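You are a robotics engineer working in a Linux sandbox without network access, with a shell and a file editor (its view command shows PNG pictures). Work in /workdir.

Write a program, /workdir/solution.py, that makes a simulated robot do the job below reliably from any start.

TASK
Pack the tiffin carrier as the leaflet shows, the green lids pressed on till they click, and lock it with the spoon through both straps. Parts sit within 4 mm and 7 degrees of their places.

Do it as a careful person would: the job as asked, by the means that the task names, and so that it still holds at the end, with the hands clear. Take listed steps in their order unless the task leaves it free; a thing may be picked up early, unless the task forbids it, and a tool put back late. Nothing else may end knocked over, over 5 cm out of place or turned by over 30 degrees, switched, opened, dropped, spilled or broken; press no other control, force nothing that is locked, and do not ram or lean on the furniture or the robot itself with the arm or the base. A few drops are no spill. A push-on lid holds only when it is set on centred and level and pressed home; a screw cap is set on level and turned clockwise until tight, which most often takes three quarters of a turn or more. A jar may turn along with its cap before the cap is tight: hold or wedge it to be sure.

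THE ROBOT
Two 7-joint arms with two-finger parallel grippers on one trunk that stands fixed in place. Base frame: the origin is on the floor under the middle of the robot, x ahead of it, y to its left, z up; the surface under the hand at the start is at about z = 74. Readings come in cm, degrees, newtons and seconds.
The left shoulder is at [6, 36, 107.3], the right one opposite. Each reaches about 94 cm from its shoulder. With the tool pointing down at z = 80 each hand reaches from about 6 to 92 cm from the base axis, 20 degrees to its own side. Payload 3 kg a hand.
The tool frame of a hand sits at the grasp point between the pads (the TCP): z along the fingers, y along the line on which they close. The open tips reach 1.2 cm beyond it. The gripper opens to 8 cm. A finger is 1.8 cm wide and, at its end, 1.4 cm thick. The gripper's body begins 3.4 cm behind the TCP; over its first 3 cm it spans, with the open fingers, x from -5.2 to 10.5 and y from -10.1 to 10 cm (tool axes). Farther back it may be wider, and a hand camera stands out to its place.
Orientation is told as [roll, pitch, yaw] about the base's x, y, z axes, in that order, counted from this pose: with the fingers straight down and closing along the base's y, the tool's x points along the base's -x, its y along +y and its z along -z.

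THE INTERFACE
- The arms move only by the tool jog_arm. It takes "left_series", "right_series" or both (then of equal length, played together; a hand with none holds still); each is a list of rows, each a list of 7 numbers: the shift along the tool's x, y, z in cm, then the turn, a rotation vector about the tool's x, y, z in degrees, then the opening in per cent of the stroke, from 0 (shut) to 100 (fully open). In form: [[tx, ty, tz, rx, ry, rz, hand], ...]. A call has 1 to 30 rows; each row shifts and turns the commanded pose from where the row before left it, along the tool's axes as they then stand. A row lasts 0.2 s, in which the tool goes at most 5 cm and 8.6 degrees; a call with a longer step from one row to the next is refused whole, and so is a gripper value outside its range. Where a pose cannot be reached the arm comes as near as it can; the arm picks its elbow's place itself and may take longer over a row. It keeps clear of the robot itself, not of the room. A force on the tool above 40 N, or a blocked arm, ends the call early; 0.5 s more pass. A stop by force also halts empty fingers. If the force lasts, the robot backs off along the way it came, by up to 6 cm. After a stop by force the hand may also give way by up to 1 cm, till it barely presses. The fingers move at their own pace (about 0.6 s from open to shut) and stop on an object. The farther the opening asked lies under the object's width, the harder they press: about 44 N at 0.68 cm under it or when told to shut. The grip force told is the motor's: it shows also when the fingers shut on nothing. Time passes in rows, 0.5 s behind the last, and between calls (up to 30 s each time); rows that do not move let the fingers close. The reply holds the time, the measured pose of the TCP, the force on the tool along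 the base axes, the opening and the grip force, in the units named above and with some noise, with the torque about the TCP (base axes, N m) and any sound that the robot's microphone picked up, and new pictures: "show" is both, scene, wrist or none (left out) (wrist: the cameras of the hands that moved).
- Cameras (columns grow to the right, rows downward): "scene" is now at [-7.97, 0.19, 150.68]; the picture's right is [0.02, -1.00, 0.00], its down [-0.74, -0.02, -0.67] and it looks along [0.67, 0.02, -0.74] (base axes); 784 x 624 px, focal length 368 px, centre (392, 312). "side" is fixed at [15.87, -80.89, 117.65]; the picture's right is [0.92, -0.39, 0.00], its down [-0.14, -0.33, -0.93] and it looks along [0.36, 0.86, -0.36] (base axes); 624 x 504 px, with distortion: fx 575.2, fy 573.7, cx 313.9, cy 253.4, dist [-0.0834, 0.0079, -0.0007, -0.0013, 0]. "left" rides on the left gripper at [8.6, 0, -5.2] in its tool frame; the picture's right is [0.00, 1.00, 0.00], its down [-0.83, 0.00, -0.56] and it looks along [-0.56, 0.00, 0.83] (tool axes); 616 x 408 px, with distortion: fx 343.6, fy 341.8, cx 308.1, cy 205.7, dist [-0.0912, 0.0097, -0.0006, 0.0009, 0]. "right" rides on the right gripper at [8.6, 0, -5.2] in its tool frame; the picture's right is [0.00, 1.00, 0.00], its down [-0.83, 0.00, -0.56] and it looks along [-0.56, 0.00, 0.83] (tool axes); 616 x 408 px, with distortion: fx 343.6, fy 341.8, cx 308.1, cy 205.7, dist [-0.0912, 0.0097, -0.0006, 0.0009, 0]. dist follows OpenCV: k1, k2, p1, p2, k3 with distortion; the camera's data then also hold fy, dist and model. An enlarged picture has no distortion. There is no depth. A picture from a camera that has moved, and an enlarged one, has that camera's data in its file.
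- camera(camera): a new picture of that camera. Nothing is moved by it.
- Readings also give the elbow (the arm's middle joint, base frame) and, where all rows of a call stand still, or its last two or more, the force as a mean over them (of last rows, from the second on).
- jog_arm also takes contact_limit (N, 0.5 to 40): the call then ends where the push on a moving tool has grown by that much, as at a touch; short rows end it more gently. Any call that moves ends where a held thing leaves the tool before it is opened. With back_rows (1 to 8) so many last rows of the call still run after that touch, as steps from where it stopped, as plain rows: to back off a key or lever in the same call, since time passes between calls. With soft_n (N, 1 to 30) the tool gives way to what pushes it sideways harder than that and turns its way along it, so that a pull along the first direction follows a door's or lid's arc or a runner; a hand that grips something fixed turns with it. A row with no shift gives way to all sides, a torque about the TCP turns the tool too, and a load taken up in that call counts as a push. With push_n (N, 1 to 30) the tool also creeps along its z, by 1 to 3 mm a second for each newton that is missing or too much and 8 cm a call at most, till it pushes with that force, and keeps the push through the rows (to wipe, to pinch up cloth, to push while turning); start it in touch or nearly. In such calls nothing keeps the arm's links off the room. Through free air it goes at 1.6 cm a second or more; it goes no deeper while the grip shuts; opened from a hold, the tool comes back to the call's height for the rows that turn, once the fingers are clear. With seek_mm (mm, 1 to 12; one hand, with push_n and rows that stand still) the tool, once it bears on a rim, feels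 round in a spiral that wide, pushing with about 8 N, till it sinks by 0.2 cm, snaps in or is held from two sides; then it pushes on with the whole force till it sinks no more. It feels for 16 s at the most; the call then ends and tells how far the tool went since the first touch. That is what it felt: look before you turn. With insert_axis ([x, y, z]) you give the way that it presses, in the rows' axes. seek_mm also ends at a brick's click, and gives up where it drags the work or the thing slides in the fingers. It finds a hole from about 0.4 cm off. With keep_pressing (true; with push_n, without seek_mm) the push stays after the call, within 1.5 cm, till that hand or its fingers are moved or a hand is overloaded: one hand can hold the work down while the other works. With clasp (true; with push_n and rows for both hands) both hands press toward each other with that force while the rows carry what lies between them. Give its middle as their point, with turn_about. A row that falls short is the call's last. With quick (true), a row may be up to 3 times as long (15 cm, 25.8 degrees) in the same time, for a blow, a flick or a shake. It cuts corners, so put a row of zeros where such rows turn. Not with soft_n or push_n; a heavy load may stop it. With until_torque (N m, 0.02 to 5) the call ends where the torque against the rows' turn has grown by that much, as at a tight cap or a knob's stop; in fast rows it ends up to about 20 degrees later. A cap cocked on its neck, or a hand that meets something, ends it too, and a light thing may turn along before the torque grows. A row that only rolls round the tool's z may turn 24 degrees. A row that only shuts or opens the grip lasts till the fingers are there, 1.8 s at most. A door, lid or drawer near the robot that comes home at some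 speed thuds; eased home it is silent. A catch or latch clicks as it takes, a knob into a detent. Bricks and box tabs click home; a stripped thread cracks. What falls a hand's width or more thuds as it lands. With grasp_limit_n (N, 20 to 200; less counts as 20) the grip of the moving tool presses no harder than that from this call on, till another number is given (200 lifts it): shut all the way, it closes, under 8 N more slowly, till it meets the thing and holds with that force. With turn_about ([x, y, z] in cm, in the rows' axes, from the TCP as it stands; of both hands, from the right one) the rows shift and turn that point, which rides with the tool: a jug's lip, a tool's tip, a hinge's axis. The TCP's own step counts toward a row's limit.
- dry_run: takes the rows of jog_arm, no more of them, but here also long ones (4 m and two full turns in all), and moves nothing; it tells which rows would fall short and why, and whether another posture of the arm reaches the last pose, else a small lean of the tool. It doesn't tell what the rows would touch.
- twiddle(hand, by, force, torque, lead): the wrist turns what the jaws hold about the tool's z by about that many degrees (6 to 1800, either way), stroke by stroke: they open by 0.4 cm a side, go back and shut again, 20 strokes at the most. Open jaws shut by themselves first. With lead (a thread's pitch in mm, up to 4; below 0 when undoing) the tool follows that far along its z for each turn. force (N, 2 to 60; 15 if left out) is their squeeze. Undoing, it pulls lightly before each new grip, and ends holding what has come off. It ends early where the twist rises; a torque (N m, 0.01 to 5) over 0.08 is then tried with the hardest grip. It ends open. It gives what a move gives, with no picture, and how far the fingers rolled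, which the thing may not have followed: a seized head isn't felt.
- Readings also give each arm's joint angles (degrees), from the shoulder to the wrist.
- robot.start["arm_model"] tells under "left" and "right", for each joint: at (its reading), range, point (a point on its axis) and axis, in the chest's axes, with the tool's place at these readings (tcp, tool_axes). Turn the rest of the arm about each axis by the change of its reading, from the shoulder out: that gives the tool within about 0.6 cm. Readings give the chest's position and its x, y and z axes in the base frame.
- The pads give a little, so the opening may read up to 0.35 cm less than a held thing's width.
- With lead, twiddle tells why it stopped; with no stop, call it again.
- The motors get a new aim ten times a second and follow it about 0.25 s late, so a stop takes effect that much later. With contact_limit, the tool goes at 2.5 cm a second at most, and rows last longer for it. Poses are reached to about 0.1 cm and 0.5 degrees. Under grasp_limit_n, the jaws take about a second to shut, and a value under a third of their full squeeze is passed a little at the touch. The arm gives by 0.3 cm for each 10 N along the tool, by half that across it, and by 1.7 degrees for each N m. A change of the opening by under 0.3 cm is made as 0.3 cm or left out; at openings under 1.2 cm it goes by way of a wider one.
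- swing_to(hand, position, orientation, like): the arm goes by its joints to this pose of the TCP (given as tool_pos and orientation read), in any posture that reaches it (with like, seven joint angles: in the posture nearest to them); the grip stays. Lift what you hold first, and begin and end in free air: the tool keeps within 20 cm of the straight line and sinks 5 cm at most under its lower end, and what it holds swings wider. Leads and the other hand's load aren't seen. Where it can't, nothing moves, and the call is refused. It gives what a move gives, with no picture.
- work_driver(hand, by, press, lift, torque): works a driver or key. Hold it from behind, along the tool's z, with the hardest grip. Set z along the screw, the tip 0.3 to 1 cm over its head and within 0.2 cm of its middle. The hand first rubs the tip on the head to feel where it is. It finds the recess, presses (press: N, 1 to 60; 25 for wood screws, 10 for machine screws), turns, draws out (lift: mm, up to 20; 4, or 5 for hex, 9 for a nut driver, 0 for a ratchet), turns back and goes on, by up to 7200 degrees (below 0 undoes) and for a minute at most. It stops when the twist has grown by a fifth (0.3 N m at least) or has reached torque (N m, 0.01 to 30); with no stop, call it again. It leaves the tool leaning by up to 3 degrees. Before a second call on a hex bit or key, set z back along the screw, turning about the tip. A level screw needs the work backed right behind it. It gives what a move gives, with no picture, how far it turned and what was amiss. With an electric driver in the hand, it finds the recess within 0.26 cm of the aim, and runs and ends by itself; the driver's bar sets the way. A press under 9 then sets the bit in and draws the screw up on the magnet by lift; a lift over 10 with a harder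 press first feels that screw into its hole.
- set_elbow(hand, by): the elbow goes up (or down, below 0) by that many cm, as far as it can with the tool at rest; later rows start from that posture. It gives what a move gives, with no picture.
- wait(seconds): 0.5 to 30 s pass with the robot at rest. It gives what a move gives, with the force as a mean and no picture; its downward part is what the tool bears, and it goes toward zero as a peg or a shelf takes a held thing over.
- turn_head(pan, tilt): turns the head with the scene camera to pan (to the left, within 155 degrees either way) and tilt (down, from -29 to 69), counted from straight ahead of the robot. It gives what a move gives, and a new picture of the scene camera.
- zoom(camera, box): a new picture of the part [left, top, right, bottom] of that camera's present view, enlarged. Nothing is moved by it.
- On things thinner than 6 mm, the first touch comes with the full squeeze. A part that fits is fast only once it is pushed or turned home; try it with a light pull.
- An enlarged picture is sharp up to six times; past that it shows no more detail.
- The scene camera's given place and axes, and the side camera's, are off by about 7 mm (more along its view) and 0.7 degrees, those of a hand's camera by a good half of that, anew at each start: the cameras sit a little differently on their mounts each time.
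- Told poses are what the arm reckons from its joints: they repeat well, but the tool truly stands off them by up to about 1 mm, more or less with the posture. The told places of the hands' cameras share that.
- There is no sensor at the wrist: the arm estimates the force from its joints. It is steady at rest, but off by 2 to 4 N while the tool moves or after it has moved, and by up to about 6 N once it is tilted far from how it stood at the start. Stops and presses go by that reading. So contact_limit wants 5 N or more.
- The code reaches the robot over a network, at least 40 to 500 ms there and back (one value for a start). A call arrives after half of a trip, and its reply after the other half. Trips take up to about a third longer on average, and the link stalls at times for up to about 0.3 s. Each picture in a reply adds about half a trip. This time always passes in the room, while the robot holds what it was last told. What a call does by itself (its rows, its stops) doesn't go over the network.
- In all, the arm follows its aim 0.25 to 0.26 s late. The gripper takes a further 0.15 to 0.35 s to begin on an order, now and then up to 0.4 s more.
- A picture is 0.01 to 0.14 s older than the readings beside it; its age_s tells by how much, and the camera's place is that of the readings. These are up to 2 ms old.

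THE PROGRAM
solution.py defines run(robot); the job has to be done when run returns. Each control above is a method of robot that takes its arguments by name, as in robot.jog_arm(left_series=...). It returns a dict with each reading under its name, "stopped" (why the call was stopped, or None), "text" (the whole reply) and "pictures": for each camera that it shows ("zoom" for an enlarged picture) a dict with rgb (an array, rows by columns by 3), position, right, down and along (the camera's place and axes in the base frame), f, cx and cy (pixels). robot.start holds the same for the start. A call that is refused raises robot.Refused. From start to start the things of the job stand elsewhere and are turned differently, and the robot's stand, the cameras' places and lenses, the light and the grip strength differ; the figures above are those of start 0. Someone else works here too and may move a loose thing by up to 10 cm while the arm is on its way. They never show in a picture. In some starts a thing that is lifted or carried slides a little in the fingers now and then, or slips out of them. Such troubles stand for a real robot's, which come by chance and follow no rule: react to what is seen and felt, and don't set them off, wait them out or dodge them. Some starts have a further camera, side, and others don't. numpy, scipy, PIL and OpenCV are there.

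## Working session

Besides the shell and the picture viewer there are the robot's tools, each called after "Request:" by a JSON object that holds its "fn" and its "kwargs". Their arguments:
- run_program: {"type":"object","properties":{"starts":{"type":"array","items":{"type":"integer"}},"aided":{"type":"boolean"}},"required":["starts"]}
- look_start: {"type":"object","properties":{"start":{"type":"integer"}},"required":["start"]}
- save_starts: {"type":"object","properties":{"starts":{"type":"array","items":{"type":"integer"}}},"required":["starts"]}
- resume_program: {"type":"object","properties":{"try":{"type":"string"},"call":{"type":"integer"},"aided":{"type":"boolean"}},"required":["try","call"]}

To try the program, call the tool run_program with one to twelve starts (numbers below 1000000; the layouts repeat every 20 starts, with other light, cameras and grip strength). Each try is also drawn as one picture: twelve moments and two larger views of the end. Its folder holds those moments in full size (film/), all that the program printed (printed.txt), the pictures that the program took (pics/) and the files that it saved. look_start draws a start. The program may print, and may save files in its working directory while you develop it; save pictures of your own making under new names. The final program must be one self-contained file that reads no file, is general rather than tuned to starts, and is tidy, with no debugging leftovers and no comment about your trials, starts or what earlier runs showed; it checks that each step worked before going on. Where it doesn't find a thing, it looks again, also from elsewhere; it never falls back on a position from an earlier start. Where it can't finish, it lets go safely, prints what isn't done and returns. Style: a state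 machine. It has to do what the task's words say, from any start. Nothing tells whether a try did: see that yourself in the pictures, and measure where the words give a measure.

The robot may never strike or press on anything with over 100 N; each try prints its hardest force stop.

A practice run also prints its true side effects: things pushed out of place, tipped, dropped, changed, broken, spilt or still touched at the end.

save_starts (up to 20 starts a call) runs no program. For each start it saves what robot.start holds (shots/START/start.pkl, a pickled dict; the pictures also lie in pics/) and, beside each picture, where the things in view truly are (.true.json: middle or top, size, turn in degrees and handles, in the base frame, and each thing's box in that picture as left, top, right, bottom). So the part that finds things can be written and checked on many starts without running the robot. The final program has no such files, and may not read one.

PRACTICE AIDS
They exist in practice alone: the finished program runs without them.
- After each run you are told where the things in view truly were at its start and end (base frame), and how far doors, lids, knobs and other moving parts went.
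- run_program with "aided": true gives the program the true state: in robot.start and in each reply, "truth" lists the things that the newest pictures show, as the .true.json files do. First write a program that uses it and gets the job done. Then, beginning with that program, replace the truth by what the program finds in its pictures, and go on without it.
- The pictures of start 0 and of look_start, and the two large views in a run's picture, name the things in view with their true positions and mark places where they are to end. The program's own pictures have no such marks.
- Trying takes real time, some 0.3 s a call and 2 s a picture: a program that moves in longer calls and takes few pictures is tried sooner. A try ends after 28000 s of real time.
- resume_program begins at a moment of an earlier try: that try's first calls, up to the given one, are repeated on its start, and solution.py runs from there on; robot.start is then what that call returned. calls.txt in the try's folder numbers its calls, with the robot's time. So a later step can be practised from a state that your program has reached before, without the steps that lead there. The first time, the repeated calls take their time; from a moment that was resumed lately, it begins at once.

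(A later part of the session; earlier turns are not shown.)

```bash
cd /workdir && cat src/p2_vision.py
```

```text
# ---------------------------------------------------------------- seeing

# Bounds of log(red / green), log(blue / green) and brightness in a white-balanced picture.
COLOURS = {
    "steel": ((-0.16, 0.16), (-0.2, 0.2), (0.3, 9.0)),
    "white": ((-0.08, 0.2), (-0.32, 0.08), (0.45, 9.0)),
    "black": ((-0.25, 0.25), (-0.3, 0.3), (-1.0, 0.36)),
    "paper": ((-0.16, 0.22), (-0.32, 0.16), (0.2, 9.0)),
    "red": ((0.2, 9.0), (-0.17, 0.25), (-1.0, 0.6)),
    "yellow": ((0.0, 0.32), (-9.0, -0.4), (0.25, 9.0)),
    "lime": ((-0.5, -0.03), (-9.0, -0.35), (0.12, 9.0)),
    "green": ((-9.0, -0.3), (-1.2, -0.12), (0.12, 9.0)),
}
DIRECTIONS = 12


class Camera:
    """A pinhole camera: its told pose, the correction of its mount and what is in its way."""

    def __init__(self, told, mount, hiders=(), focal=340.0, size=(616, 408)):
        self.told, self.mount, self.hiders = told, mount, hiders
        self.focal, self.centre = focal, np.array(size) / 2

    @property
    def pose(self):
        return self.told @ self.mount

    def project(self, points):
        """Pixels and depths of points."""
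        local = apply(inverse(self.pose), points)
        depth = np.maximum(local[..., 2], 0.5)
        return local[..., :2] * (self.focal / depth[..., None]) + self.centre, depth

    def sees(self, points, things):
        """Which of the points none of the things hides."""
        seen = np.ones(len(points), bool)
        for thing in (*things, *self.hiders):
            seen[seen] = ~thing.hides(points[seen], self.pose[:3, 3])
        return seen

    def edges(self, thing, others, spacing=3.0):
        """The thing's edges that nothing hides: points, pixels, normals and pixels per cm."""
        eye = self.pose[:3, 3]
        distance = np.linalg.norm(apply(thing.pose, thing.shape.middle) - eye)
        points, directions = thing.shape.edges(apply(inverse(thing.pose), eye),
                                               spacing * distance / self.focal)
        points, directions = apply(thing.pose, points), directions @ thing.pose[:3, :3].T
        seen = np.linalg.norm(np.cross(directions, unit(points - eye)), axis=1) > 0.12
        seen[seen] = self.sees(points[seen], (thing, *others))
        points, directions = points[seen], directions[seen]
        pixels, depth = self.project(points)
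        normals = unit(self.project(points + 0.01 * directions)[0] - pixels)[:, ::-1] * (1, -1)
        slant = -(normals * (pixels - self.centre)).sum(axis=1) / self.focal
        rates = np.c_[normals, slant] @ self.pose[:3, :3].T * (self.focal / depth)[:, None]
        return points, pixels, normals, rates

    def share(self, thing, others):
        """How much of the thing's edges it would see, of those that face it."""
        pixels = self.edges(thing, others, 9.0)[1]
        whole = Camera(self.told, self.mount, (), self.focal).edges(thing, (), 9.0)[1]
        return (np.abs(pixels - self.centre) < self.centre).all(axis=1).sum() / (len(whole) + 1)


class View(Camera):
    """A picture without distortion, with its edges and colours."""

    def __init__(self, picture, mount, hiders=()):
        told = shift(*picture["position"])
        axes = np.array([picture["right"], picture["down"], picture["along"]], float).T
        told[:3, :3] = Rotation.from_matrix(axes).as_matrix()
        super().__init__(told, mount, hiders, picture["f"])
        self.centre = np.array([picture["cx"], picture["cy"]]) - 0.5
        image = picture["rgb"]
        valid = np.ones(image.shape[:2], np.uint8)
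        if "dist" in picture:
            image, valid = self.undistort(picture, valid)
        self.valid = cv2.erode(valid, np.ones((5, 5)), borderValue=0) > 0
        self.rgb = self.balance(cv2.GaussianBlur(np.float32(image), (0, 0), 0.7))
        lab = cv2.cvtColor(np.clip(0.75 * self.rgb, 0, 1), cv2.COLOR_RGB2Lab)
        lab[..., 1:] *= 0.7
        dx, dy = (cv2.Scharr(lab, -1, *order) / 32 for order in ((1, 0), (0, 1)))
        self.tensor = np.dstack([(a * b).sum(axis=2) for a, b in ((dx, dx), (dx, dy), (dy, dy))])
        self.cache = {}

    def undistort(self, picture, valid):
        height, width = valid.shape
        size = int(width * 1.1), int(height * 1.1)
        (cx, cy), f = self.centre, self.focal
        old = np.array([[f, 0, cx], [0, picture["fy"], cy], [0, 0, 1]])
        self.centre = np.array(size) / 2
        new = np.array([[f, 0, self.centre[0]], [0, f, self.centre[1]], [0, 0, 1]])
        maps = cv2.initUndistortRectifyMap(old, np.array(picture["dist"], float), None, new, size,
                                           cv2.CV_32FC1)
        return (cv2.remap(picture["rgb"], *maps, cv2.INTER_CUBIC, borderMode=cv2.BORDER_REPLICATE),
                cv2.remap(valid, *maps, cv2.INTER_NEAREST))

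    def balance(self, image):
        """Scales the colours so that the palest things that are not burnt out come out white."""
        pixels = image[::3, ::3][self.valid[::3, ::3]]
        pixels = pixels[pixels.max(axis=1) < 245]
        pale = pixels.min(axis=1)
        return image / pixels[pale >= np.percentile(pale, 97)].mean(axis=0)

    def index(self, pixels):
        """Rows and columns of pixels; those outside land on the picture's blank border."""
        height, width = self.valid.shape
        return (np.clip(pixels[..., 1] + 0.5, 0, height - 1).astype(int),
                np.clip(pixels[..., 0] + 0.5, 0, width - 1).astype(int))

    def colour(self, name):
        """How well each pixel has that colour, from 0 to 1."""
        if name not in self.cache:
            red, green, blue = cv2.split(cv2.blur(np.maximum(self.rgb, 0.0), (3, 3)) + 0.03)
            match = np.float32(self.valid)
            for value, (low, high) in zip((np.log(red / green), np.log(blue / green), green),
                                          COLOURS[name]):
                match *= np.clip(np.minimum(value - low, high - value) / 0.1 + 1, 0, 1)
            self.cache[name] = match
        return self.cache[name]

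    @staticmethod
    def strength(tensor, normal):
        """How clear an edge across the normal is, from 0 to 1, and its contrast."""
        nx, ny = normal
        xx, xy, yy = np.moveaxis(tensor, -1, 0)
        energy = np.maximum(xx * nx * nx + 2 * xy * nx * ny + yy * ny * ny, 0.0)
        contrast = np.sqrt(energy)
        aligned = energy / (xx + yy + 0.05)
        return aligned * aligned * aligned * energy / (energy + 4.0), contrast

    def edge_maps(self, slack):
        """For each direction, the clearest edge within slack pixels."""
        if 0 not in self.cache:
            normals = np.float32(circle(1.0, 0.0, count=2 * DIRECTIONS)[:DIRECTIONS, :2])
            self.cache[0] = [np.uint8(255 * self.strength(self.tensor, n)[0]) for n in normals]
        if slack not in self.cache:
            reach = cv2.getStructuringElement(cv2.MORPH_ELLIPSE, (2 * slack + 1,) * 2)
            self.cache[slack] = np.array([cv2.dilate(m, reach) * self.valid for m in self.cache[0]])
        return self.cache[slack]

    def peaks(self, pixels, normals, reach):
        """The picture's edges along each normal: their offsets and their clarity."""
        offsets = np.arange(-reach - 1, reach + 1.5, 1.0)
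        spots = np.float32(pixels[:, None] + offsets[:, None] * normals[:, None])
        tensor = cv2.remap(self.tensor, spots, None, cv2.INTER_LINEAR)
        clarity, contrast = self.strength(tensor, normals.T[:, :, None])
        before, here, after = contrast[:, :-2], contrast[:, 1:-1], contrast[:, 2:]
        top = (here > before) & (here >= after) & self.valid[self.index(spots[:, 1:-1])]
        fine = 0.5 * (before - after) / np.where(top, before - 2 * here + after, 1.0)
        return offsets[1:-1] + top * fine, top * clarity[:, 1:-1]


class Match:
    """A thing's edges in a view, and the picture's edges near them."""

    def __init__(self, view, thing, others, reach):
        self.view, self.thing, self.others = view, thing, others
        points, pixels, normals, rates = view.edges(thing, others)
        inside = view.valid[view.index(pixels)]
        self.points, self.rates = points[inside], rates[inside]
        self.count = len(self.points)
        self.offsets = self.clarity = np.zeros((0, 1))
        if self.count:
            self.offsets, self.clarity = view.peaks(pixels[inside], normals[inside], reach)

    def pull(self, moved, spread):
        """Where the nearby edges draw each point, and how surely."""
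        weights = self.clarity * np.exp(-0.5 * ((self.offsets - moved[:, None]) / spread) ** 2)
        total = weights.sum(axis=1) + 1e-9
        return (weights * self.offsets).sum(axis=1) / total, np.minimum(total, 1.0)

    def slopes(self, pose):
        """Pixels across each edge per cm and per degree, along and about the pose's axes."""
        arms = np.radians(np.cross(self.points - pose[:3, 3], self.rates))
        return np.c_[self.rates @ pose[:3, :3], arms @ pose[:3, :3]]

    @property
    def quality(self):
        """The share of the edges in sight that the picture shows."""
        return self.pull(np.zeros(self.count), 1.2)[1].sum() / (self.count + 10)

    @property
    def likeness(self):
        """How well the edges and the colours in sight show, from 0 to 1."""
        view, score = self.view, self.quality
        for colour, points in self.thing.shape.colours:
            points = apply(self.thing.pose, points)
            index = view.index(view.project(points)[0])
            seen = view.valid[index] & view.sees(points, self.others)
            if seen.any():
                score *= 0.4 + 0.6 * view.colour(colour)[index][seen].mean()
        return score


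def nudge(twist):
    return shift(*twist[:3]) @ turn(*twist[3:])


def fit(sightings, freedom, others=(), mounts=(), reaches=(6, 3, 2)):
    """Moves things, and corrects camera mounts, till their edges lie on the pictures' edges.

    sightings: (view, thing) pairs. freedom: for each thing that may move, how far it is likely
    to be off along and about its own axes. mounts: (mount, freedom) pairs; a mount is changed
    in place. Returns a Match for each sighting.
    """
    loose = [thing.pose for thing in freedom] + [mount for mount, _ in mounts]
    scale = np.concatenate([*freedom.values(), *(spread for _, spread in mounts)])
    slots = {id(pose): slice(6 * i, 6 * i + 6) for i, pose in enumerate(loose)}
    things = list(dict.fromkeys([thing for _, thing in sightings] + list(others)))
    done = np.zeros(len(scale))
    for reach in (*reaches, None):
        matches = [Match(view, thing, [t for t in things if t is not thing], reach or 3)
                   for view, thing in sightings]
        if reach is None:
            return matches
        blocks = []
        for match in matches:
            block = np.zeros((match.count, len(scale)))
            if id(match.thing.pose) in slots:
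                block[:, slots[id(match.thing.pose)]] = match.slopes(match.thing.pose)
            if id(match.view.mount) in slots:
                block[:, slots[id(match.view.mount)]] = -match.slopes(match.view.pose)
            blocks.append(block * scale)
        step = np.zeros(len(scale))
        for spread in np.geomspace(max(reach / 2, 1.0), max(reach / 6, 0.8), 6):
            left, right = np.eye(len(scale)), -done.copy()
            for match, block in zip(matches, blocks):
                target, weight = match.pull(block @ step, spread)
                weighted = block.T * (weight / (1.0 + spread ** 2))
                left += weighted @ block
                right += weighted @ target
            step = np.linalg.solve(left, right)
        done += step
        for pose in loose:
            pose[:] = pose @ nudge((step * scale)[slots[id(pose)]])


def grid(xs, ys, step):
    xs, ys = np.meshgrid(*(np.arange(low, high + step / 2, step) for low, high in (xs, ys)))
    return np.c_[xs.ravel(), ys.ravel(), np.zeros(xs.size)]


def colour_score(view, colour, points, offsets=np.zeros((1, 3))):
    """The share of the points that have the colour, with them shifted by each of the offsets."""
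    pixels = view.project(points + offsets[:, None])[0]
    return view.colour(colour)[view.index(pixels)].mean(axis=1)


def blobs(view, thing, count=8):
    """Places on the thing's level where a patch of its colour and size shows, the best first."""
    colour, inside, around = thing.shape.blob
    level = thing.pose.copy()
    level[:2, 3] = 0.0
    places = grid((24, 96), (-72, 60), 0.6)
    scores = colour_score(view, colour, apply(level, inside), places)
    places, scores = places[scores > 0.4], scores[scores > 0.4]
    scores *= 1.0 - colour_score(view, colour, apply(level, around), places)
    found = []
    while len(found) < count and scores.max(initial=0.0) > 0.3:
        best = places[scores.argmax()]
        found.append(shift(*best) @ level)
        scores[np.linalg.norm(places - best, axis=1) < 3.5] = 0.0
    return found


def sweep(view, thing, others, radius, yaws=(0.0,)):
    """The pose within radius of the thing's, and turned by one of yaws, that suits the edges best."""
    step = min(radius / 6, 0.6)
    offsets = grid((-radius, radius), (-radius, radius), step)
    distance = np.linalg.norm(thing.pose[:3, 3] - view.pose[:3, 3])
    maps = view.edge_maps(int(np.clip(round(0.5 * step * view.focal / distance), 1, 6)))
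    best, pose = -1.0, thing.pose
    for yaw in yaws:
        turned = thing.at(thing.pose @ turn(z=yaw))
        points, _, normals, _ = view.edges(turned, others)
        few = slice(None, None, len(points) // 160 + 1)
        bins = np.floor(np.arctan2(normals[few, 1], normals[few, 0]) / np.pi * DIRECTIONS)
        pixels = view.project(points[few] + offsets[:, None])[0]
        scores = maps[(bins.astype(int) % DIRECTIONS, *view.index(pixels))].sum(axis=1)
        scores = scores * (1.0 - 0.05 * (offsets ** 2).sum(axis=1) / radius ** 2) / (len(bins) + 3)
        if scores.max() > best:
            best, pose = scores.max(), shift(*offsets[scores.argmax()]) @ turned.pose
    return pose


def standing(thing, slack=0.4, twist=3.0):
    """The freedom of a thing that stands on a known level."""
    return [slack, slack, 0.02, 0.02, 0.02, twist if thing.shape.period else 0.01]


def covers(view, other, thing):
    """Whether the patch that the thing would show is taken up by the other."""
    patch = apply(thing.pose, thing.shape.blob[1])
    if other.name == "leaflet":
        return other.hides(patch, view.pose[:3, 3]).mean() > 0.7
    outline = cv2.convexHull(np.float32(view.project(other.room[::5])[0]))
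    return np.mean([cv2.pointPolygonTest(outline, tuple(pixel), False) > 0
                    for pixel in view.project(patch)[0]]) > 0.7


def refine(view, thing, others, radius=1.0, twist=3.0):
    """Lays a standing thing onto its picture near where it is thought to be."""
    yaws = np.linspace(-twist, twist, 5 + 2 * int(twist / 5)) if thing.shape.period else (0.0,)
    thing.pose = sweep(view, thing, others, radius, yaws)
    if radius > 2.0:
        return refine(view, thing, others)
    return fit([(view, thing)], {thing: standing(thing)}, others, reaches=(5, 3))[0]


def detect(views, thing, others):
    """Things of this one's kind that stand on its level, as (likeness, thing)."""
    shape = thing.shape
    radius = 3.0 if thing.name in (*FIXTURES, "handle", "carrier") else 1.5
    nearby = grid((-radius, radius), (-radius, radius), 0.5)
    found = []
    for view in views:
        for pose in blobs(view, thing):
            seed = thing.at(pose)
            if any(covers(view, other, seed) for other in others if other.name != "carrier"):
                continue
            yaws = np.arange(0.0, shape.period or 1.0, 5.0) - shape.period / 2
            if thing.name in FIXTURES:
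                yaws = np.arange(-24.0, 25.0, 3.0)
            for colour, points in shape.spots:
                yaws = [yaw for yaw in yaws if colour_score(
                    view, colour, apply(pose @ turn(z=yaw), points), nearby).max() > 0.55]
            if len(yaws):
                seed.pose = sweep(view, seed, others, radius, yaws)
                found.append((refine(view, seed, others, 0.8).likeness, seed))
    return found
```

```bash
cd /workdir && cat src/p3_arm.py src/p4_world.py
```

```text
# ---------------------------------------------------------------- the arms

class Slipped(Exception):
    """What a hand held has left it."""


class Blocked(Exception):
    """A hand met something on a way that was thought to be free."""


class Link:
    """The robot, its latest readings and the number of clicks that it has heard."""

    def __init__(self, robot):
        self.robot = robot
        self.state = robot.start
        self.clicks = 0

    def call(self, control, **arguments):
        reply = getattr(self.robot, control)(**arguments)
        self.state = {**self.state, **reply}
        self.clicks += any(line.startswith("heard") and ("snap" in line or "click" in line)
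                           for line in reply["text"].splitlines())
        return reply

    def picture(self, camera, middle=None, span=None):
        """A camera's picture, or the enlarged part around a pixel."""
        if middle is None:
            return self.call("camera", camera=camera)["pictures"][camera]
        size = np.array(self.robot.start["pictures"][camera]["rgb"].shape[1::-1])
        half = size * span / 2
        middle = np.clip(middle, half, size - half)
        corners = [int(value) for value in (*(middle - half), *(middle + half))]
        return self.call("zoom", camera=camera, box=corners)["pictures"]["zoom"]


class Arm:
    """One arm and its hand; load is the width of what it carries, or 0."""

    def __init__(self, link, side):
        self.link, self.side = link, side
        self.sign = 1 if side == "left" else -1
        self.opening, self.load = 8.0, 0.0
        self.mount = np.eye(4)
        start = link.robot.start
        model = start["arm_model"][side]
        chest = shift(*start["chest position"])
        chest[:3, :3] = np.array(start["chest axes"]).T
        self.home = np.array(model["at"], float)
        self.limits = np.array(model["range"], float)
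        self.points = apply(chest, model["point"])
        self.axes = unit(np.array(model["axis"]) @ chest[:3, :3].T)
        tool = shift(*model["tcp"])
        tool[:3, :3] = Rotation.from_matrix(np.array(model["tool_axes"]).T).as_matrix()
        self.tool = chest @ tool

    def reading(self, name):
        return self.link.state[f"{self.side}_{name}"]

    @property
    def pose(self):
        pose = shift(*self.reading("tool_pos"))
        pose[:3, :3] = Rotation.from_euler("xyz", self.reading("orientation"), True).as_matrix()
        return pose @ DOWN

    @property
    def width(self):
        return self.reading("width")

    @property
    def holds(self):
        return self.reading("gripper_force") > 0.9 and self.width > 0.12

    def look(self, target=None, hiders=()):
        """The view of the hand's camera, enlarged around a target if one is given."""
        hiders = [*fingers(self.pose, self.width), *hiders]
        if target is None:
            return View(self.link.picture(self.side), self.mount, hiders)
        middle = Camera(self.pose @ LENS, self.mount).project(target)[0]
        return View(self.link.picture(self.side, middle, 0.5), self.mount, hiders)

    def azimuth(self, pose):
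        x, y = pose[:2, 3] - self.points[0, :2]
        return np.degrees(np.arctan2(y, x))

    def split(self, pose, near=None):
        """Position, yaw and tilt of a pose; the yaw is the one by near, else by the wrist's middle."""
        if near is None:
            near = self.azimuth(pose) + self.sign * self.limits[6].mean()
        level = pose @ DOWN
        yaw = near + wrap(yaw_of(level) - near)
        return np.r_[pose[:3, 3], yaw, turn_of(turn(z=-yaw) @ level)]

    def chain(self, angles):
        """The joints' points and axes, and the tool's pose, at these joint angles."""
        pose, points, axes = np.eye(4), [], []
        for point, axis, angle in zip(self.points, self.axes, angles - self.home):
            points.append(pose[:3, :3] @ point + pose[:3, 3])
            axes.append(pose[:3, :3] @ axis)
            step = turn(*(axis * angle))
            step[:3, 3] = point - step[:3, :3] @ point
            pose = pose @ step
        return np.array(points), np.array(axes), pose @ self.tool

    def solve(self, pose):
        """Joint angles that give the pose with the elbow as high as may be, or None."""
        low, high = (self.limits + (3, -3)).T
        angles = np.array([-self.sign * self.azimuth(pose), 10, 0, 110, 0, 60, 0], float)
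        angles[6] = self.sign * (self.split(pose)[3] - self.azimuth(pose))
        for _ in range(40):
            angles = np.clip(angles, low, high)
            points, axes, tool = self.chain(angles)
            error = np.r_[pose[:3, 3] - tool[:3, 3], 0.5 * turn_of(pose @ inverse(tool)),
                          -0.01 * angles[2]]
            slope = np.vstack([np.radians(np.cross(axes, tool[:3, 3] - points)).T, 0.5 * axes.T,
                               0.01 * np.eye(7)[2]])
            for _ in range(2):
                step = np.linalg.solve(slope.T @ slope + 1e-5 * np.eye(7), slope.T @ error)
                slope[:, (angles <= low) & (step < 0) | (angles >= high) & (step > 0)] = 0.0
            if np.abs(step).max() < 0.5:
                return angles if np.abs(error[:6]).max() < 0.4 else None
            angles = angles + step * min(1.0, 20.0 / np.abs(step).max())
        return None

    def links(self, angles):
        """Points along the middle of the wrist and the forearm."""
        points, axes, _ = self.chain(angles)
        wrist = points[5] + np.outer((-6, 0, 6), axes[5])
        return np.vstack([wrist, np.linspace(points[5], points[3], 6)[1:]])

    def body(self, hand):
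        """Points on the hand and the forearm, with the hand at that pose."""
        points = [apply(hand, PALM.room), *(finger.room for finger in fingers(hand, self.width))]
        angles = self.solve(hand)
        if angles is not None:
            points += [middle + box(*[(-4.0, 4.0)] * 3) for middle in self.links(angles)]
        return np.vstack(points)

    def strain(self, pose, obstacles):
        """How awkward the pose is for the arm: 0 is easy, and infinity cannot be done."""
        angles = self.solve(pose)
        if angles is None or abs(angles[2]) > 80:
            return np.inf
        tall = obstacles[obstacles[:, 2] > pose[2, 3] + 6]
        if len(tall) and np.linalg.norm(tall[:, None] - self.links(angles), axis=2).min() < 7.0:
            return np.inf
        spare = np.minimum(angles - self.limits[:, 0], self.limits[:, 1] - angles)
        return (abs(angles[2]) / 80 + np.maximum(1 - spare / 25, 0).sum()
                + max(0.0, 70 - angles[3]) / 30)

    def jog(self, rows, **options):
        grip = 100.0 * self.opening / 8.0
        series = [[*map(float, row), grip] for row in rows]
        reply = self.link.call("jog_arm", **{self.side + "_series": series}, **options)
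        slack = "left the tool" in (reply["stopped"] or "") and not self.holds
        if self.load and (slack or self.width < self.load - 0.18):
            self.load = 0.0
            raise Slipped
        return reply["stopped"]

    def grip(self, opening):
        self.opening, self.load = opening, 0.0
        self.jog(np.zeros((3, 6)))

    def pinch(self, opening):
        """Shuts on soft food in the smallest strokes, a bit further each time, till it is felt."""
        for aim in np.arange(opening, opening - 0.36, -0.05):
            self.grip(aim + 0.32)
            self.grip(aim)
            if self.holds:
                break

    def move(self, goal, step=3.5, unwind=False, **options):
        """Goes straight to the goal, and tells whether nothing stopped it.

        It turns the short way, or with unwind the way that the wrist allows. What is held level
        at both ends stays level."""
        wrist = self.sign * self.reading("joint angles")[6]
        here = self.split(self.pose, self.azimuth(self.pose) + wrist)
        there = self.split(goal, None if unwind else here[3])
        for _ in range(12):
            change = there - here
            count = 1 + int(max(np.linalg.norm(change[:3]) / step,
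                                (abs(change[3]) + np.linalg.norm(change[4:])) / 8.0))
            last = count <= 28
            batch = np.linspace(here, there, count + 1)[1:None if last else min(count, 31)]
            poses = [upright(stop[:3], stop[3]) @ turn(*stop[4:]) @ DOWN for stop in batch]
            moves = [inverse(a) @ b for a, b in zip([self.pose, *poses], poses)]
            rows = [np.r_[move[:3, 3], turn_of(move)] for move in moves]
            stopped = self.jog(rows + [np.zeros(6)] * (2 * last), **options)
            if stopped and "left the tool" not in stopped:
                return False
            if last and not stopped:
                return True
            done = np.argmin([self.miss(pose) for pose in poses]) if stopped else -1
            here = self.split(self.pose, batch[done][3])
        return False

    def swing(self, goal):
        """Goes to the goal by its joints, in its plain posture, if that way stays high enough."""
        now, angles = np.array(self.reading("joint angles")), self.solve(goal)
        if angles is None or min(self.chain(between)[2][2, 3]
                                 for between in np.linspace(now, angles, 12)) < CRUISE - 2.5:
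            return False
        orientation = Rotation.from_matrix((goal @ DOWN)[:3, :3]).as_euler("xyz", True)
        try:
            reply = self.link.call("swing_to", hand=self.side, position=goal[:3, 3].tolist(),
                                   orientation=orientation.tolist(), like=angles.tolist())
        except self.link.robot.Refused:
            return False
        if reply["stopped"]:
            raise Blocked
        return True

    def travel(self, goal):
        """Goes to the goal over the top of everything."""
        up, over = (raised(pose, max(pose[2, 3], CRUISE)) for pose in (self.pose, goal))
        if self.miss(up) > 1.0 or not self.load and abs(self.width - self.opening) > 0.5:
            if not self.move(up):
                raise Blocked
        if self.load or not self.swing(over):
            if not self.move(over, unwind=True):
                raise Blocked
            self.lift_elbow()
        if goal[2, 3] < CRUISE and (self.miss(over) > 2.0 or not self.move(goal, step=2.5)):
            raise Blocked

    def park(self):
        """Goes out of the way of the other arm and of the head's camera."""
        place = hand_pose((32, 62 * self.sign, CRUISE + 5))
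        if self.miss(place) > 3.0:
            self.travel(place)

    def miss(self, goal):
        """How far the hand is from the goal; a degree counts as 0.15 cm."""
        error = inverse(goal) @ self.pose
        return max(np.linalg.norm(error[:3, 3]), 0.15 * np.linalg.norm(turn_of(error)))

    def settle(self, goal):
        """Goes to a goal close by as exactly as it can, and tells whether it is there."""
        for _ in range(3):
            if self.miss(goal) < 0.045 or not self.move(goal, step=1.5):
                break
        return self.miss(goal) < 0.25

    def feel(self, goal, limit=6.0):
        """Goes on till the goal or till it is held up, gently at the end; returns what is missing."""
        way = goal[:3, 3] - self.pose[:3, 3]
        missing, way = np.linalg.norm(way), unit(way)
        for _ in range(4):
            free = missing < 1.5 or self.move(shift(*-way) @ goal, step=0.5, contact_limit=limit)
            free = free and self.move(goal, step=0.2, contact_limit=limit)
            before, missing = missing, (goal[:3, 3] - self.pose[:3, 3]) @ way
            if free or missing < 0.3 or missing > before - 0.2:
                break
        return missing

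    def lift_elbow(self):
        """Brings the elbow back up where turns of the wrist have swung it out."""
        angles = self.solve(self.pose)
        if angles is not None:
            sunk = self.chain(angles)[0][3, 2] - self.reading("elbow")[2]
            if sunk > 2.0:
                self.link.call("set_elbow", hand=self.side, by=float(sunk))


# ---------------------------------------------------------------- what is where

GLIMPSED, FOUND, RECOGNISED = 0.22, 0.35, 0.45
FAR = (11.0, 15.0)
SPOON_REST = 0.9
KINDS = ("rice tin", "tiffin lid", "chutney pot", "green lid", "empty tin", "carrier",
         "inner plate", "handle", "spoon", "idli")


class World:
    """The fixtures, the loose parts and the carrier, each where it was last seen.

    misses are the hand poses in which a part could not be taken or put in."""

    def __init__(self):
        self.things, self.misses = [], []
        self.carrier = Thing("carrier", shift(z=TABLE), Stack([Thing("frame", np.eye(4))]))

    def named(self, *names):
        return [thing for thing in self.things if thing.name in names]

    def others(self, *but):
        """The things that can hide something."""
        return [thing for thing in self.things if thing not in but and thing.name not in TRAYS]

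    def obstacles(self, *but):
        rooms = [thing.room for thing in self.things if thing not in but]
        return np.vstack([np.zeros((0, 3)), *rooms])

    def floor(self, pose):
        """The height of the tray or the table under a pose."""
        for tray in self.named(*TRAYS):
            if np.abs(inverse(tray.pose) @ pose)[:2, 3].max() < 15.5:
                return TRAY_FLOOR
        return TABLE

    def in_carrier(self, thing):
        return thing.pose[2, 3] > TABLE + 2.5 or (
            thing is not self.carrier and gap(thing.pose, self.carrier.pose) < 4.0)

    def levels(self, thing):
        """The heights at which the thing may stand."""
        if self.in_carrier(thing):
            return [thing.pose[2, 3]]
        floor = self.floor(thing.pose)
        return [floor + SPOON_REST, floor] if thing.name == "spoon" else [floor]

    def pack(self, part):
        self.carrier.shape = Stack([*self.carrier.shape.parts, part])

    def forget(self, thing):
        self.things = [other for other in self.things if other is not thing]

    def find(self, views, name, count=1):
        """Adds up to count things of a kind that the views show, and tells whether it did."""
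        if name == "carrier":
            seed = self.carrier
        elif name in FIXTURES:
            seed = Thing(name, upright((0, 0, TABLE), -90))
        else:
            seed = Thing(name, shift(z=TRAY_FLOOR + SPOON_REST * (name == "spoon")))
        others = self.named(*TRAYS) if name in TRAYS else self.others()
        if name == "carrier" and len(seed.shape.parts) > 1:
            matches = [refine(view, seed.at(seed.pose), others, *FAR) for view in views]
            candidates = [(match.likeness, match.thing) for match in matches]
        else:
            candidates = detect(views, seed, others)
        found = []
        for likeness, thing in sorted(candidates, key=lambda pair: -pair[0]):
            apart = all(gap(thing.pose, other.pose) > 3.5 for other in (*others, *found))
            alike = likeness > (GLIMPSED if name in FIXTURES else RECOGNISED)
            if apart and alike and len(found) < count:
                found.append(thing)
        if found and name == "carrier":
            self.carrier.pose, found = found[0].pose, [self.carrier]
        self.things += found
        return bool(found)

    def locate(self, view, thing, hiders=()):
        """Corrects a thing's pose if the view shows it close by, and tells whether it does."""
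        others = [*self.others(thing), *hiders]
        near, far = (max((refine(view, thing.at(raised(thing.pose, z)), others, *reach)
                          for z in self.levels(thing)), key=lambda match: match.likeness)
                     for reach in ((), FAR if thing is self.carrier else (2.5, 8.0)))
        match = far if far.likeness > near.likeness + 0.08 else near
        if match.likeness > FOUND:
            thing.pose = match.thing.pose
        return match.likeness > FOUND

    def follow(self, view, thing):
        """Looks all over the view for a thing that has been moved, and tells whether it is there."""
        known = self.things
        self.forget(thing)
        if self.find([view], thing.name):
            return True
        self.things = known
        return False

    def vantage(self, arm, pose, wanted, held=(), away_from=()):
        """The hand's pose, shifted sideways to where its camera sees the wanted things best."""
        def sight(hand):
            hiders = [*fingers(hand, arm.opening), *(part.at(hand @ part.pose) for part in held)]
            camera = Camera(hand @ LENS, arm.mount, hiders)
            shares = [camera.share(thing, self.others(thing)) for thing in wanted]
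            return min(shares) + np.mean(shares) - 0.005 * gap(hand, pose)

        hands = [shift(*offset) @ pose for offset in grid((-10, 10), (-10, 10), 5.0)]
        hands = [hand for hand in hands if all(gap(hand, other) > 11 for other in away_from)]
        obstacles = self.obstacles()
        return next((hand for hand in sorted(hands, key=sight, reverse=True)
                     if arm.strain(hand, obstacles) < 2.0), pose)


def fit_free(sightings, thing, others, starts, freedom):
    """Fits a part that may be tilted, from each start in turn till one fits well."""
    freedom = np.multiply(freedom, [1] * 5 + [1 if thing.shape.period else 0.01])
    best = 0.0, thing.pose
    for start in starts:
        trial = thing.at(start.copy())
        matches = fit([(view, trial) for view in sightings], {trial: freedom}, others, (), (10, 5, 3))
        likeness = np.mean([match.likeness for match in matches])
        if likeness > best[0] + 0.02:
            best = likeness, trial.pose
        if likeness > 0.62:
            break
    return best
```

```bash
cd /workdir && cat src/p5_plan.py
```

```text
# ---------------------------------------------------------------- planning

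def hold(on, at=(0, 0, 0), lean=0.0):
    """The hand's pose in a part's frame that puts the tool's point `at` on the part's point `on`."""
    pose = hand_pose((0, 0, 0), 0.0, lean)
    pose[:3, 3] = np.array(on) - pose[:3, :3] @ at
    return pose


class Handling(NamedTuple):
    """How a kind of part is taken and put in.

    wide, tight and loose are the openings for taking it, holding it and letting it go; width is
    what the jaws read with it. drop is the height over its place at which it is let go.
    A guided part runs along the straps on its way down. A soft one is pinched lightly. cants are the sideways tilts with which
    the part may go in, so that the hand's camera gets past a strap."""
    holds: list
    wide: float
    tight: float
    width: float
    loose: float
    drop: float
    guided: bool = False
    soft: bool = False
    cants: tuple = (0.0,)


TIN = Handling([hold((0, y, 4.9)) for y in (-5.33, 5.33)], 2.4, 0.0, 0.34, 1.6, -0.1, True)
HANDLING = {
    "rice tin": TIN,
    "empty tin": TIN,
    "inner plate": Handling([hold((0, 0, 0.9), (-0.3, 0, 0.7), -1.5)], 3.4, 0.0, 1.67, 2.4, 0.0),
    "chutney pot": Handling([hold((0, 0, 2.6), (0.65, 0, -0.2), 13.5)], 5.4, 3.6, 3.9, 4.4, 0.45,
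                            cants=(-5.3, 5.3)),
    "green lid": Handling([hold((0, 0, 1.1), (0.55, 0, 0.63), 15)], 6.0, 4.3, 4.56, 5.0, 0.7),
    "idli": Handling([hold((0, 0, 1.1), (0.4, 0, 0.75), 17)], 6.0, 4.38, 4.25, 4.85, 0.8, soft=True),
    "tiffin lid": Handling([hold((0, 0, 2.3), lean=lean) for lean in (0, 15)],
                           4.0, 0.0, 2.28, 3.4, -0.1, True),
    "handle": Handling([hold((0, 0, BAR + 0.3))], 3.4, 0.0, 1.46, 3.0, -0.05, True),
    "spoon": Handling([hold((0, 0, 0.73), (0, 0, 0.4), lean) for lean in (-18, -9, 0)],
                      4.2, 0.0, 2.82, 4.2, 0.0),
}
PRESS = hold((0, 0, 1.1), (-0.8, 0, 1.2), 14)


class Step(NamedTuple):
    """A part, the part that it goes on, its height in the carrier and its way from the middle."""
    name: str
    base: str
    height: float
    seat: float = 0.0


STEPS = [
    Step("rice tin", "frame", 0.4),
    Step("inner plate", "rice tin", 3.2),
    Step("empty tin", "frame", 5.0),
    *[Step("chutney pot", "empty tin", 5.6, SEAT)] * 2,
    *[Step("green lid", "chutney pot", 7.8)] * 2,
    Step("empty tin", "frame", 9.6),
    *[Step("idli", "empty tin", 10.2, SEAT)] * 2,
    Step("tiffin lid", "empty tin", 14.2),
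    Step("handle", "frame", SHOULDER),
    Step("spoon", "frame", 16.78, -9.7),
]
SPOON_WAY = 16.0


class Plan(NamedTuple):
    """An arm takes a thing, turned by twist, with a hold, to a place in the carrier's frame.

    take and put tell how hard the two ends are; release is the pose in which it lets go."""
    take: float
    put: float
    arm: Arm
    thing: Thing
    twist: np.ndarray
    hold: np.ndarray
    place: np.ndarray
    release: np.ndarray


def twists(name):
    """The turns that leave a part as it was."""
    return [turn(z=angle) for angle in np.arange(0.0, 360.0, SHAPES[name].period or 15.0)]


def entry(name, place):
    """Where a part is held before it goes to its place."""
    return place @ shift(x=-SPOON_WAY) if name == "spoon" else raised(place, STRAP_TOP + 0.7)


def is_packed(parts, name, pose):
    """Whether a part of that kind is already at that pose in the carrier's frame."""
    return any(np.linalg.norm(part.pose[:3, 3] - pose[:3, 3]) < 2.0
               for part in parts if part.name == name)


def free_seats(parts, step):
    """For each free seat of the step, the poses in which the part may sit there."""
    bases = [part.pose for part in parts if part.name == step.base]
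    for base, side in itertools.product(bases, (0, 180) if step.seat else (0,)):
        spot = raised(base @ turn(z=side) @ shift(x=step.seat), step.height)
        if base[2, 3] > bases[-1][2, 3] - 1.0 and not is_packed(parts, step.name, spot):
            yaw = yaw_of(spot) if SHAPES[step.name].period else 0.0
            yield [upright(spot[:3, 3], yaw) @ twist for twist in twists(step.name)]


def easiest(arm, ways, opening, obstacles, misses=(), least_room=-0.15):
    """The cost and the number of the easiest of the ways; each is a list of hand poses."""
    costs = []
    for way in ways:
        room = min(clearance(hand, opening, obstacles) for hand in way)
        tried = sum(gap(miss, way[0]) < 1.5 and np.trace(inverse(miss) @ way[0]) > 3.8
                    for miss in misses)
        costs.append(8.0 * np.exp(-room / 0.4) + 2.0 * tried if room > least_room else np.inf)
    best = np.inf, 0
    for index in np.argsort(costs):
        if costs[index] >= best[0] - 0.05:
            break
        hands = *ways[index], raised(ways[index][-1], CRUISE)
        best = min(best, (costs[index] + max(arm.strain(hand, obstacles) for hand in hands), index))
    return best


def best_plan(arms, world, step):
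    """The easiest way to do the step, or else to lift its part; None if there is none.

    Of two seats, the harder one comes first, while there is still a choice of parts."""
    handling, carrier = HANDLING[step.name], world.carrier
    seats = list(free_seats(carrier.shape.parts, step))
    misplaced = [thing for thing in world.named(step.name) if world.in_carrier(thing)]
    opening = handling.loose if misplaced else handling.wide
    turns = twists(step.name)
    plans = [[] for _ in seats]
    for arm, grasp in itertools.product(arms, handling.holds):
        takes = []
        for thing in misplaced or world.named(step.name):
            ways = [[thing.pose @ twist @ grasp] for twist in turns]
            cost, index = easiest(arm, ways, opening, world.obstacles(thing), world.misses,
                                  -0.5 if misplaced else -0.15)
            cost += 0.03 * max(0.0, -arm.sign * (thing.pose[1, 3] - carrier.pose[1, 3]))
            takes.append((cost, thing, turns[index]))
        take, thing, twist = min(takes, key=lambda option: option[0])
        for options, places in zip(plans, seats) if take < np.inf else ():
            ends = [(place, shift(z=handling.drop) @ place @ turn(x=cant))
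                    for place in places for cant in handling.cants]
            ways = [[carrier.pose @ pose @ grasp for pose in (release, entry(step.name, release))]
                    for _, release in ends]
            put, index = easiest(arm, ways, handling.loose, world.obstacles(*misplaced), world.misses)
            options.append(Plan(take, put, arm, thing, twist, grasp, *ends[index]))

    def cost(plan):
        return plan.take + min(plan.put, 100.0)

    best = sorted((min(options, key=cost) for options in plans if options), key=cost)
    best = [plan for plan in best if plan.put < np.inf] or best
    return next(iter(best if step.name == "spoon" else best[::-1]), None)


def press_pose(arms, world, lid):
    """The arm and the hand's pose that press a lid best, or None."""
    ways = [[upright(lid.pose[:3, 3], yaw_of(world.carrier.pose)) @ twist @ PRESS]
            for twist in twists(lid.name)]
    options = [(*easiest(arm, ways, 0.0, world.obstacles()), arm) for arm in arms]
    cost, index, arm = min(options, key=lambda option: option[0] + 0.3 * (option[2] is not arms[0]))
    return (arm, ways[index][0]) if cost < np.inf else None


def resting_place(arm, world, name, in_hand, near):
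    """A free pose on or between the trays, close to near, where the arm can put a part down."""
    trays = np.vstack([tray.room for tray in world.named(*TRAYS)] or [np.zeros((1, 3))])
    obstacles = world.obstacles()
    taken = cKDTree(obstacles[:, :2])
    spots = grid(*np.c_[trays.min(axis=0) + 5, trays.max(axis=0) - 5][:2], 2.0)
    for spot in sorted(spots, key=lambda spot: gap(shift(*spot), near)):
        for yaw in range(0, 360, 45):
            pose = upright(spot + (0, 0, world.floor(shift(*spot))), yaw_of(near) + yaw)
            hand = pose @ inverse(in_hand)
            if (taken.query(apply(pose, SHAPES[name].room[::5])[:, :2])[0].min() > 3.0
                    and clearance(hand, HANDLING[name].wide, obstacles) > 1.0
                    and arm.strain(hand, obstacles) < 1.5):
                return pose
    return None


def side_look(helper, holder, world, spoon, way):
    """Where the other arm sees the spoon's tip from the side, clear of the holder's way; or None."""
    obstacles = np.vstack([world.obstacles(), spoon.room, *map(holder.body, way)])
    hiders = [Thing("palm", way[0], PALM), *fingers(way[0], holder.width)]
    tip = apply(spoon.pose, SPOON_TIP)
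    options = []
    for distance, slope, aside in itertools.product((27, 35), (20, 32), range(0, 360, 15)):
        aslant = np.cos(np.radians(aside)) ** 2
        hand = look_pose(tip, distance, yaw_of(spoon.pose) + aside, slope)
        room = clearance(hand, helper.width, obstacles, 6.0) if aslant < 0.8 else 0.0
        strain = helper.strain(hand, obstacles) if room > 3.5 else np.inf
        if strain < np.inf:
            share = Camera(hand @ LENS, helper.mount, hiders).share(spoon, world.others())
            options.append((strain + 2 * aslant + distance / 20 + slope / 30 - 0.3 * room - 2 * share
                            + gap(hand, shift(*helper.points[0])) / 50, hand))
    return min(options, key=lambda option: option[0], default=(0, None))[1]
```

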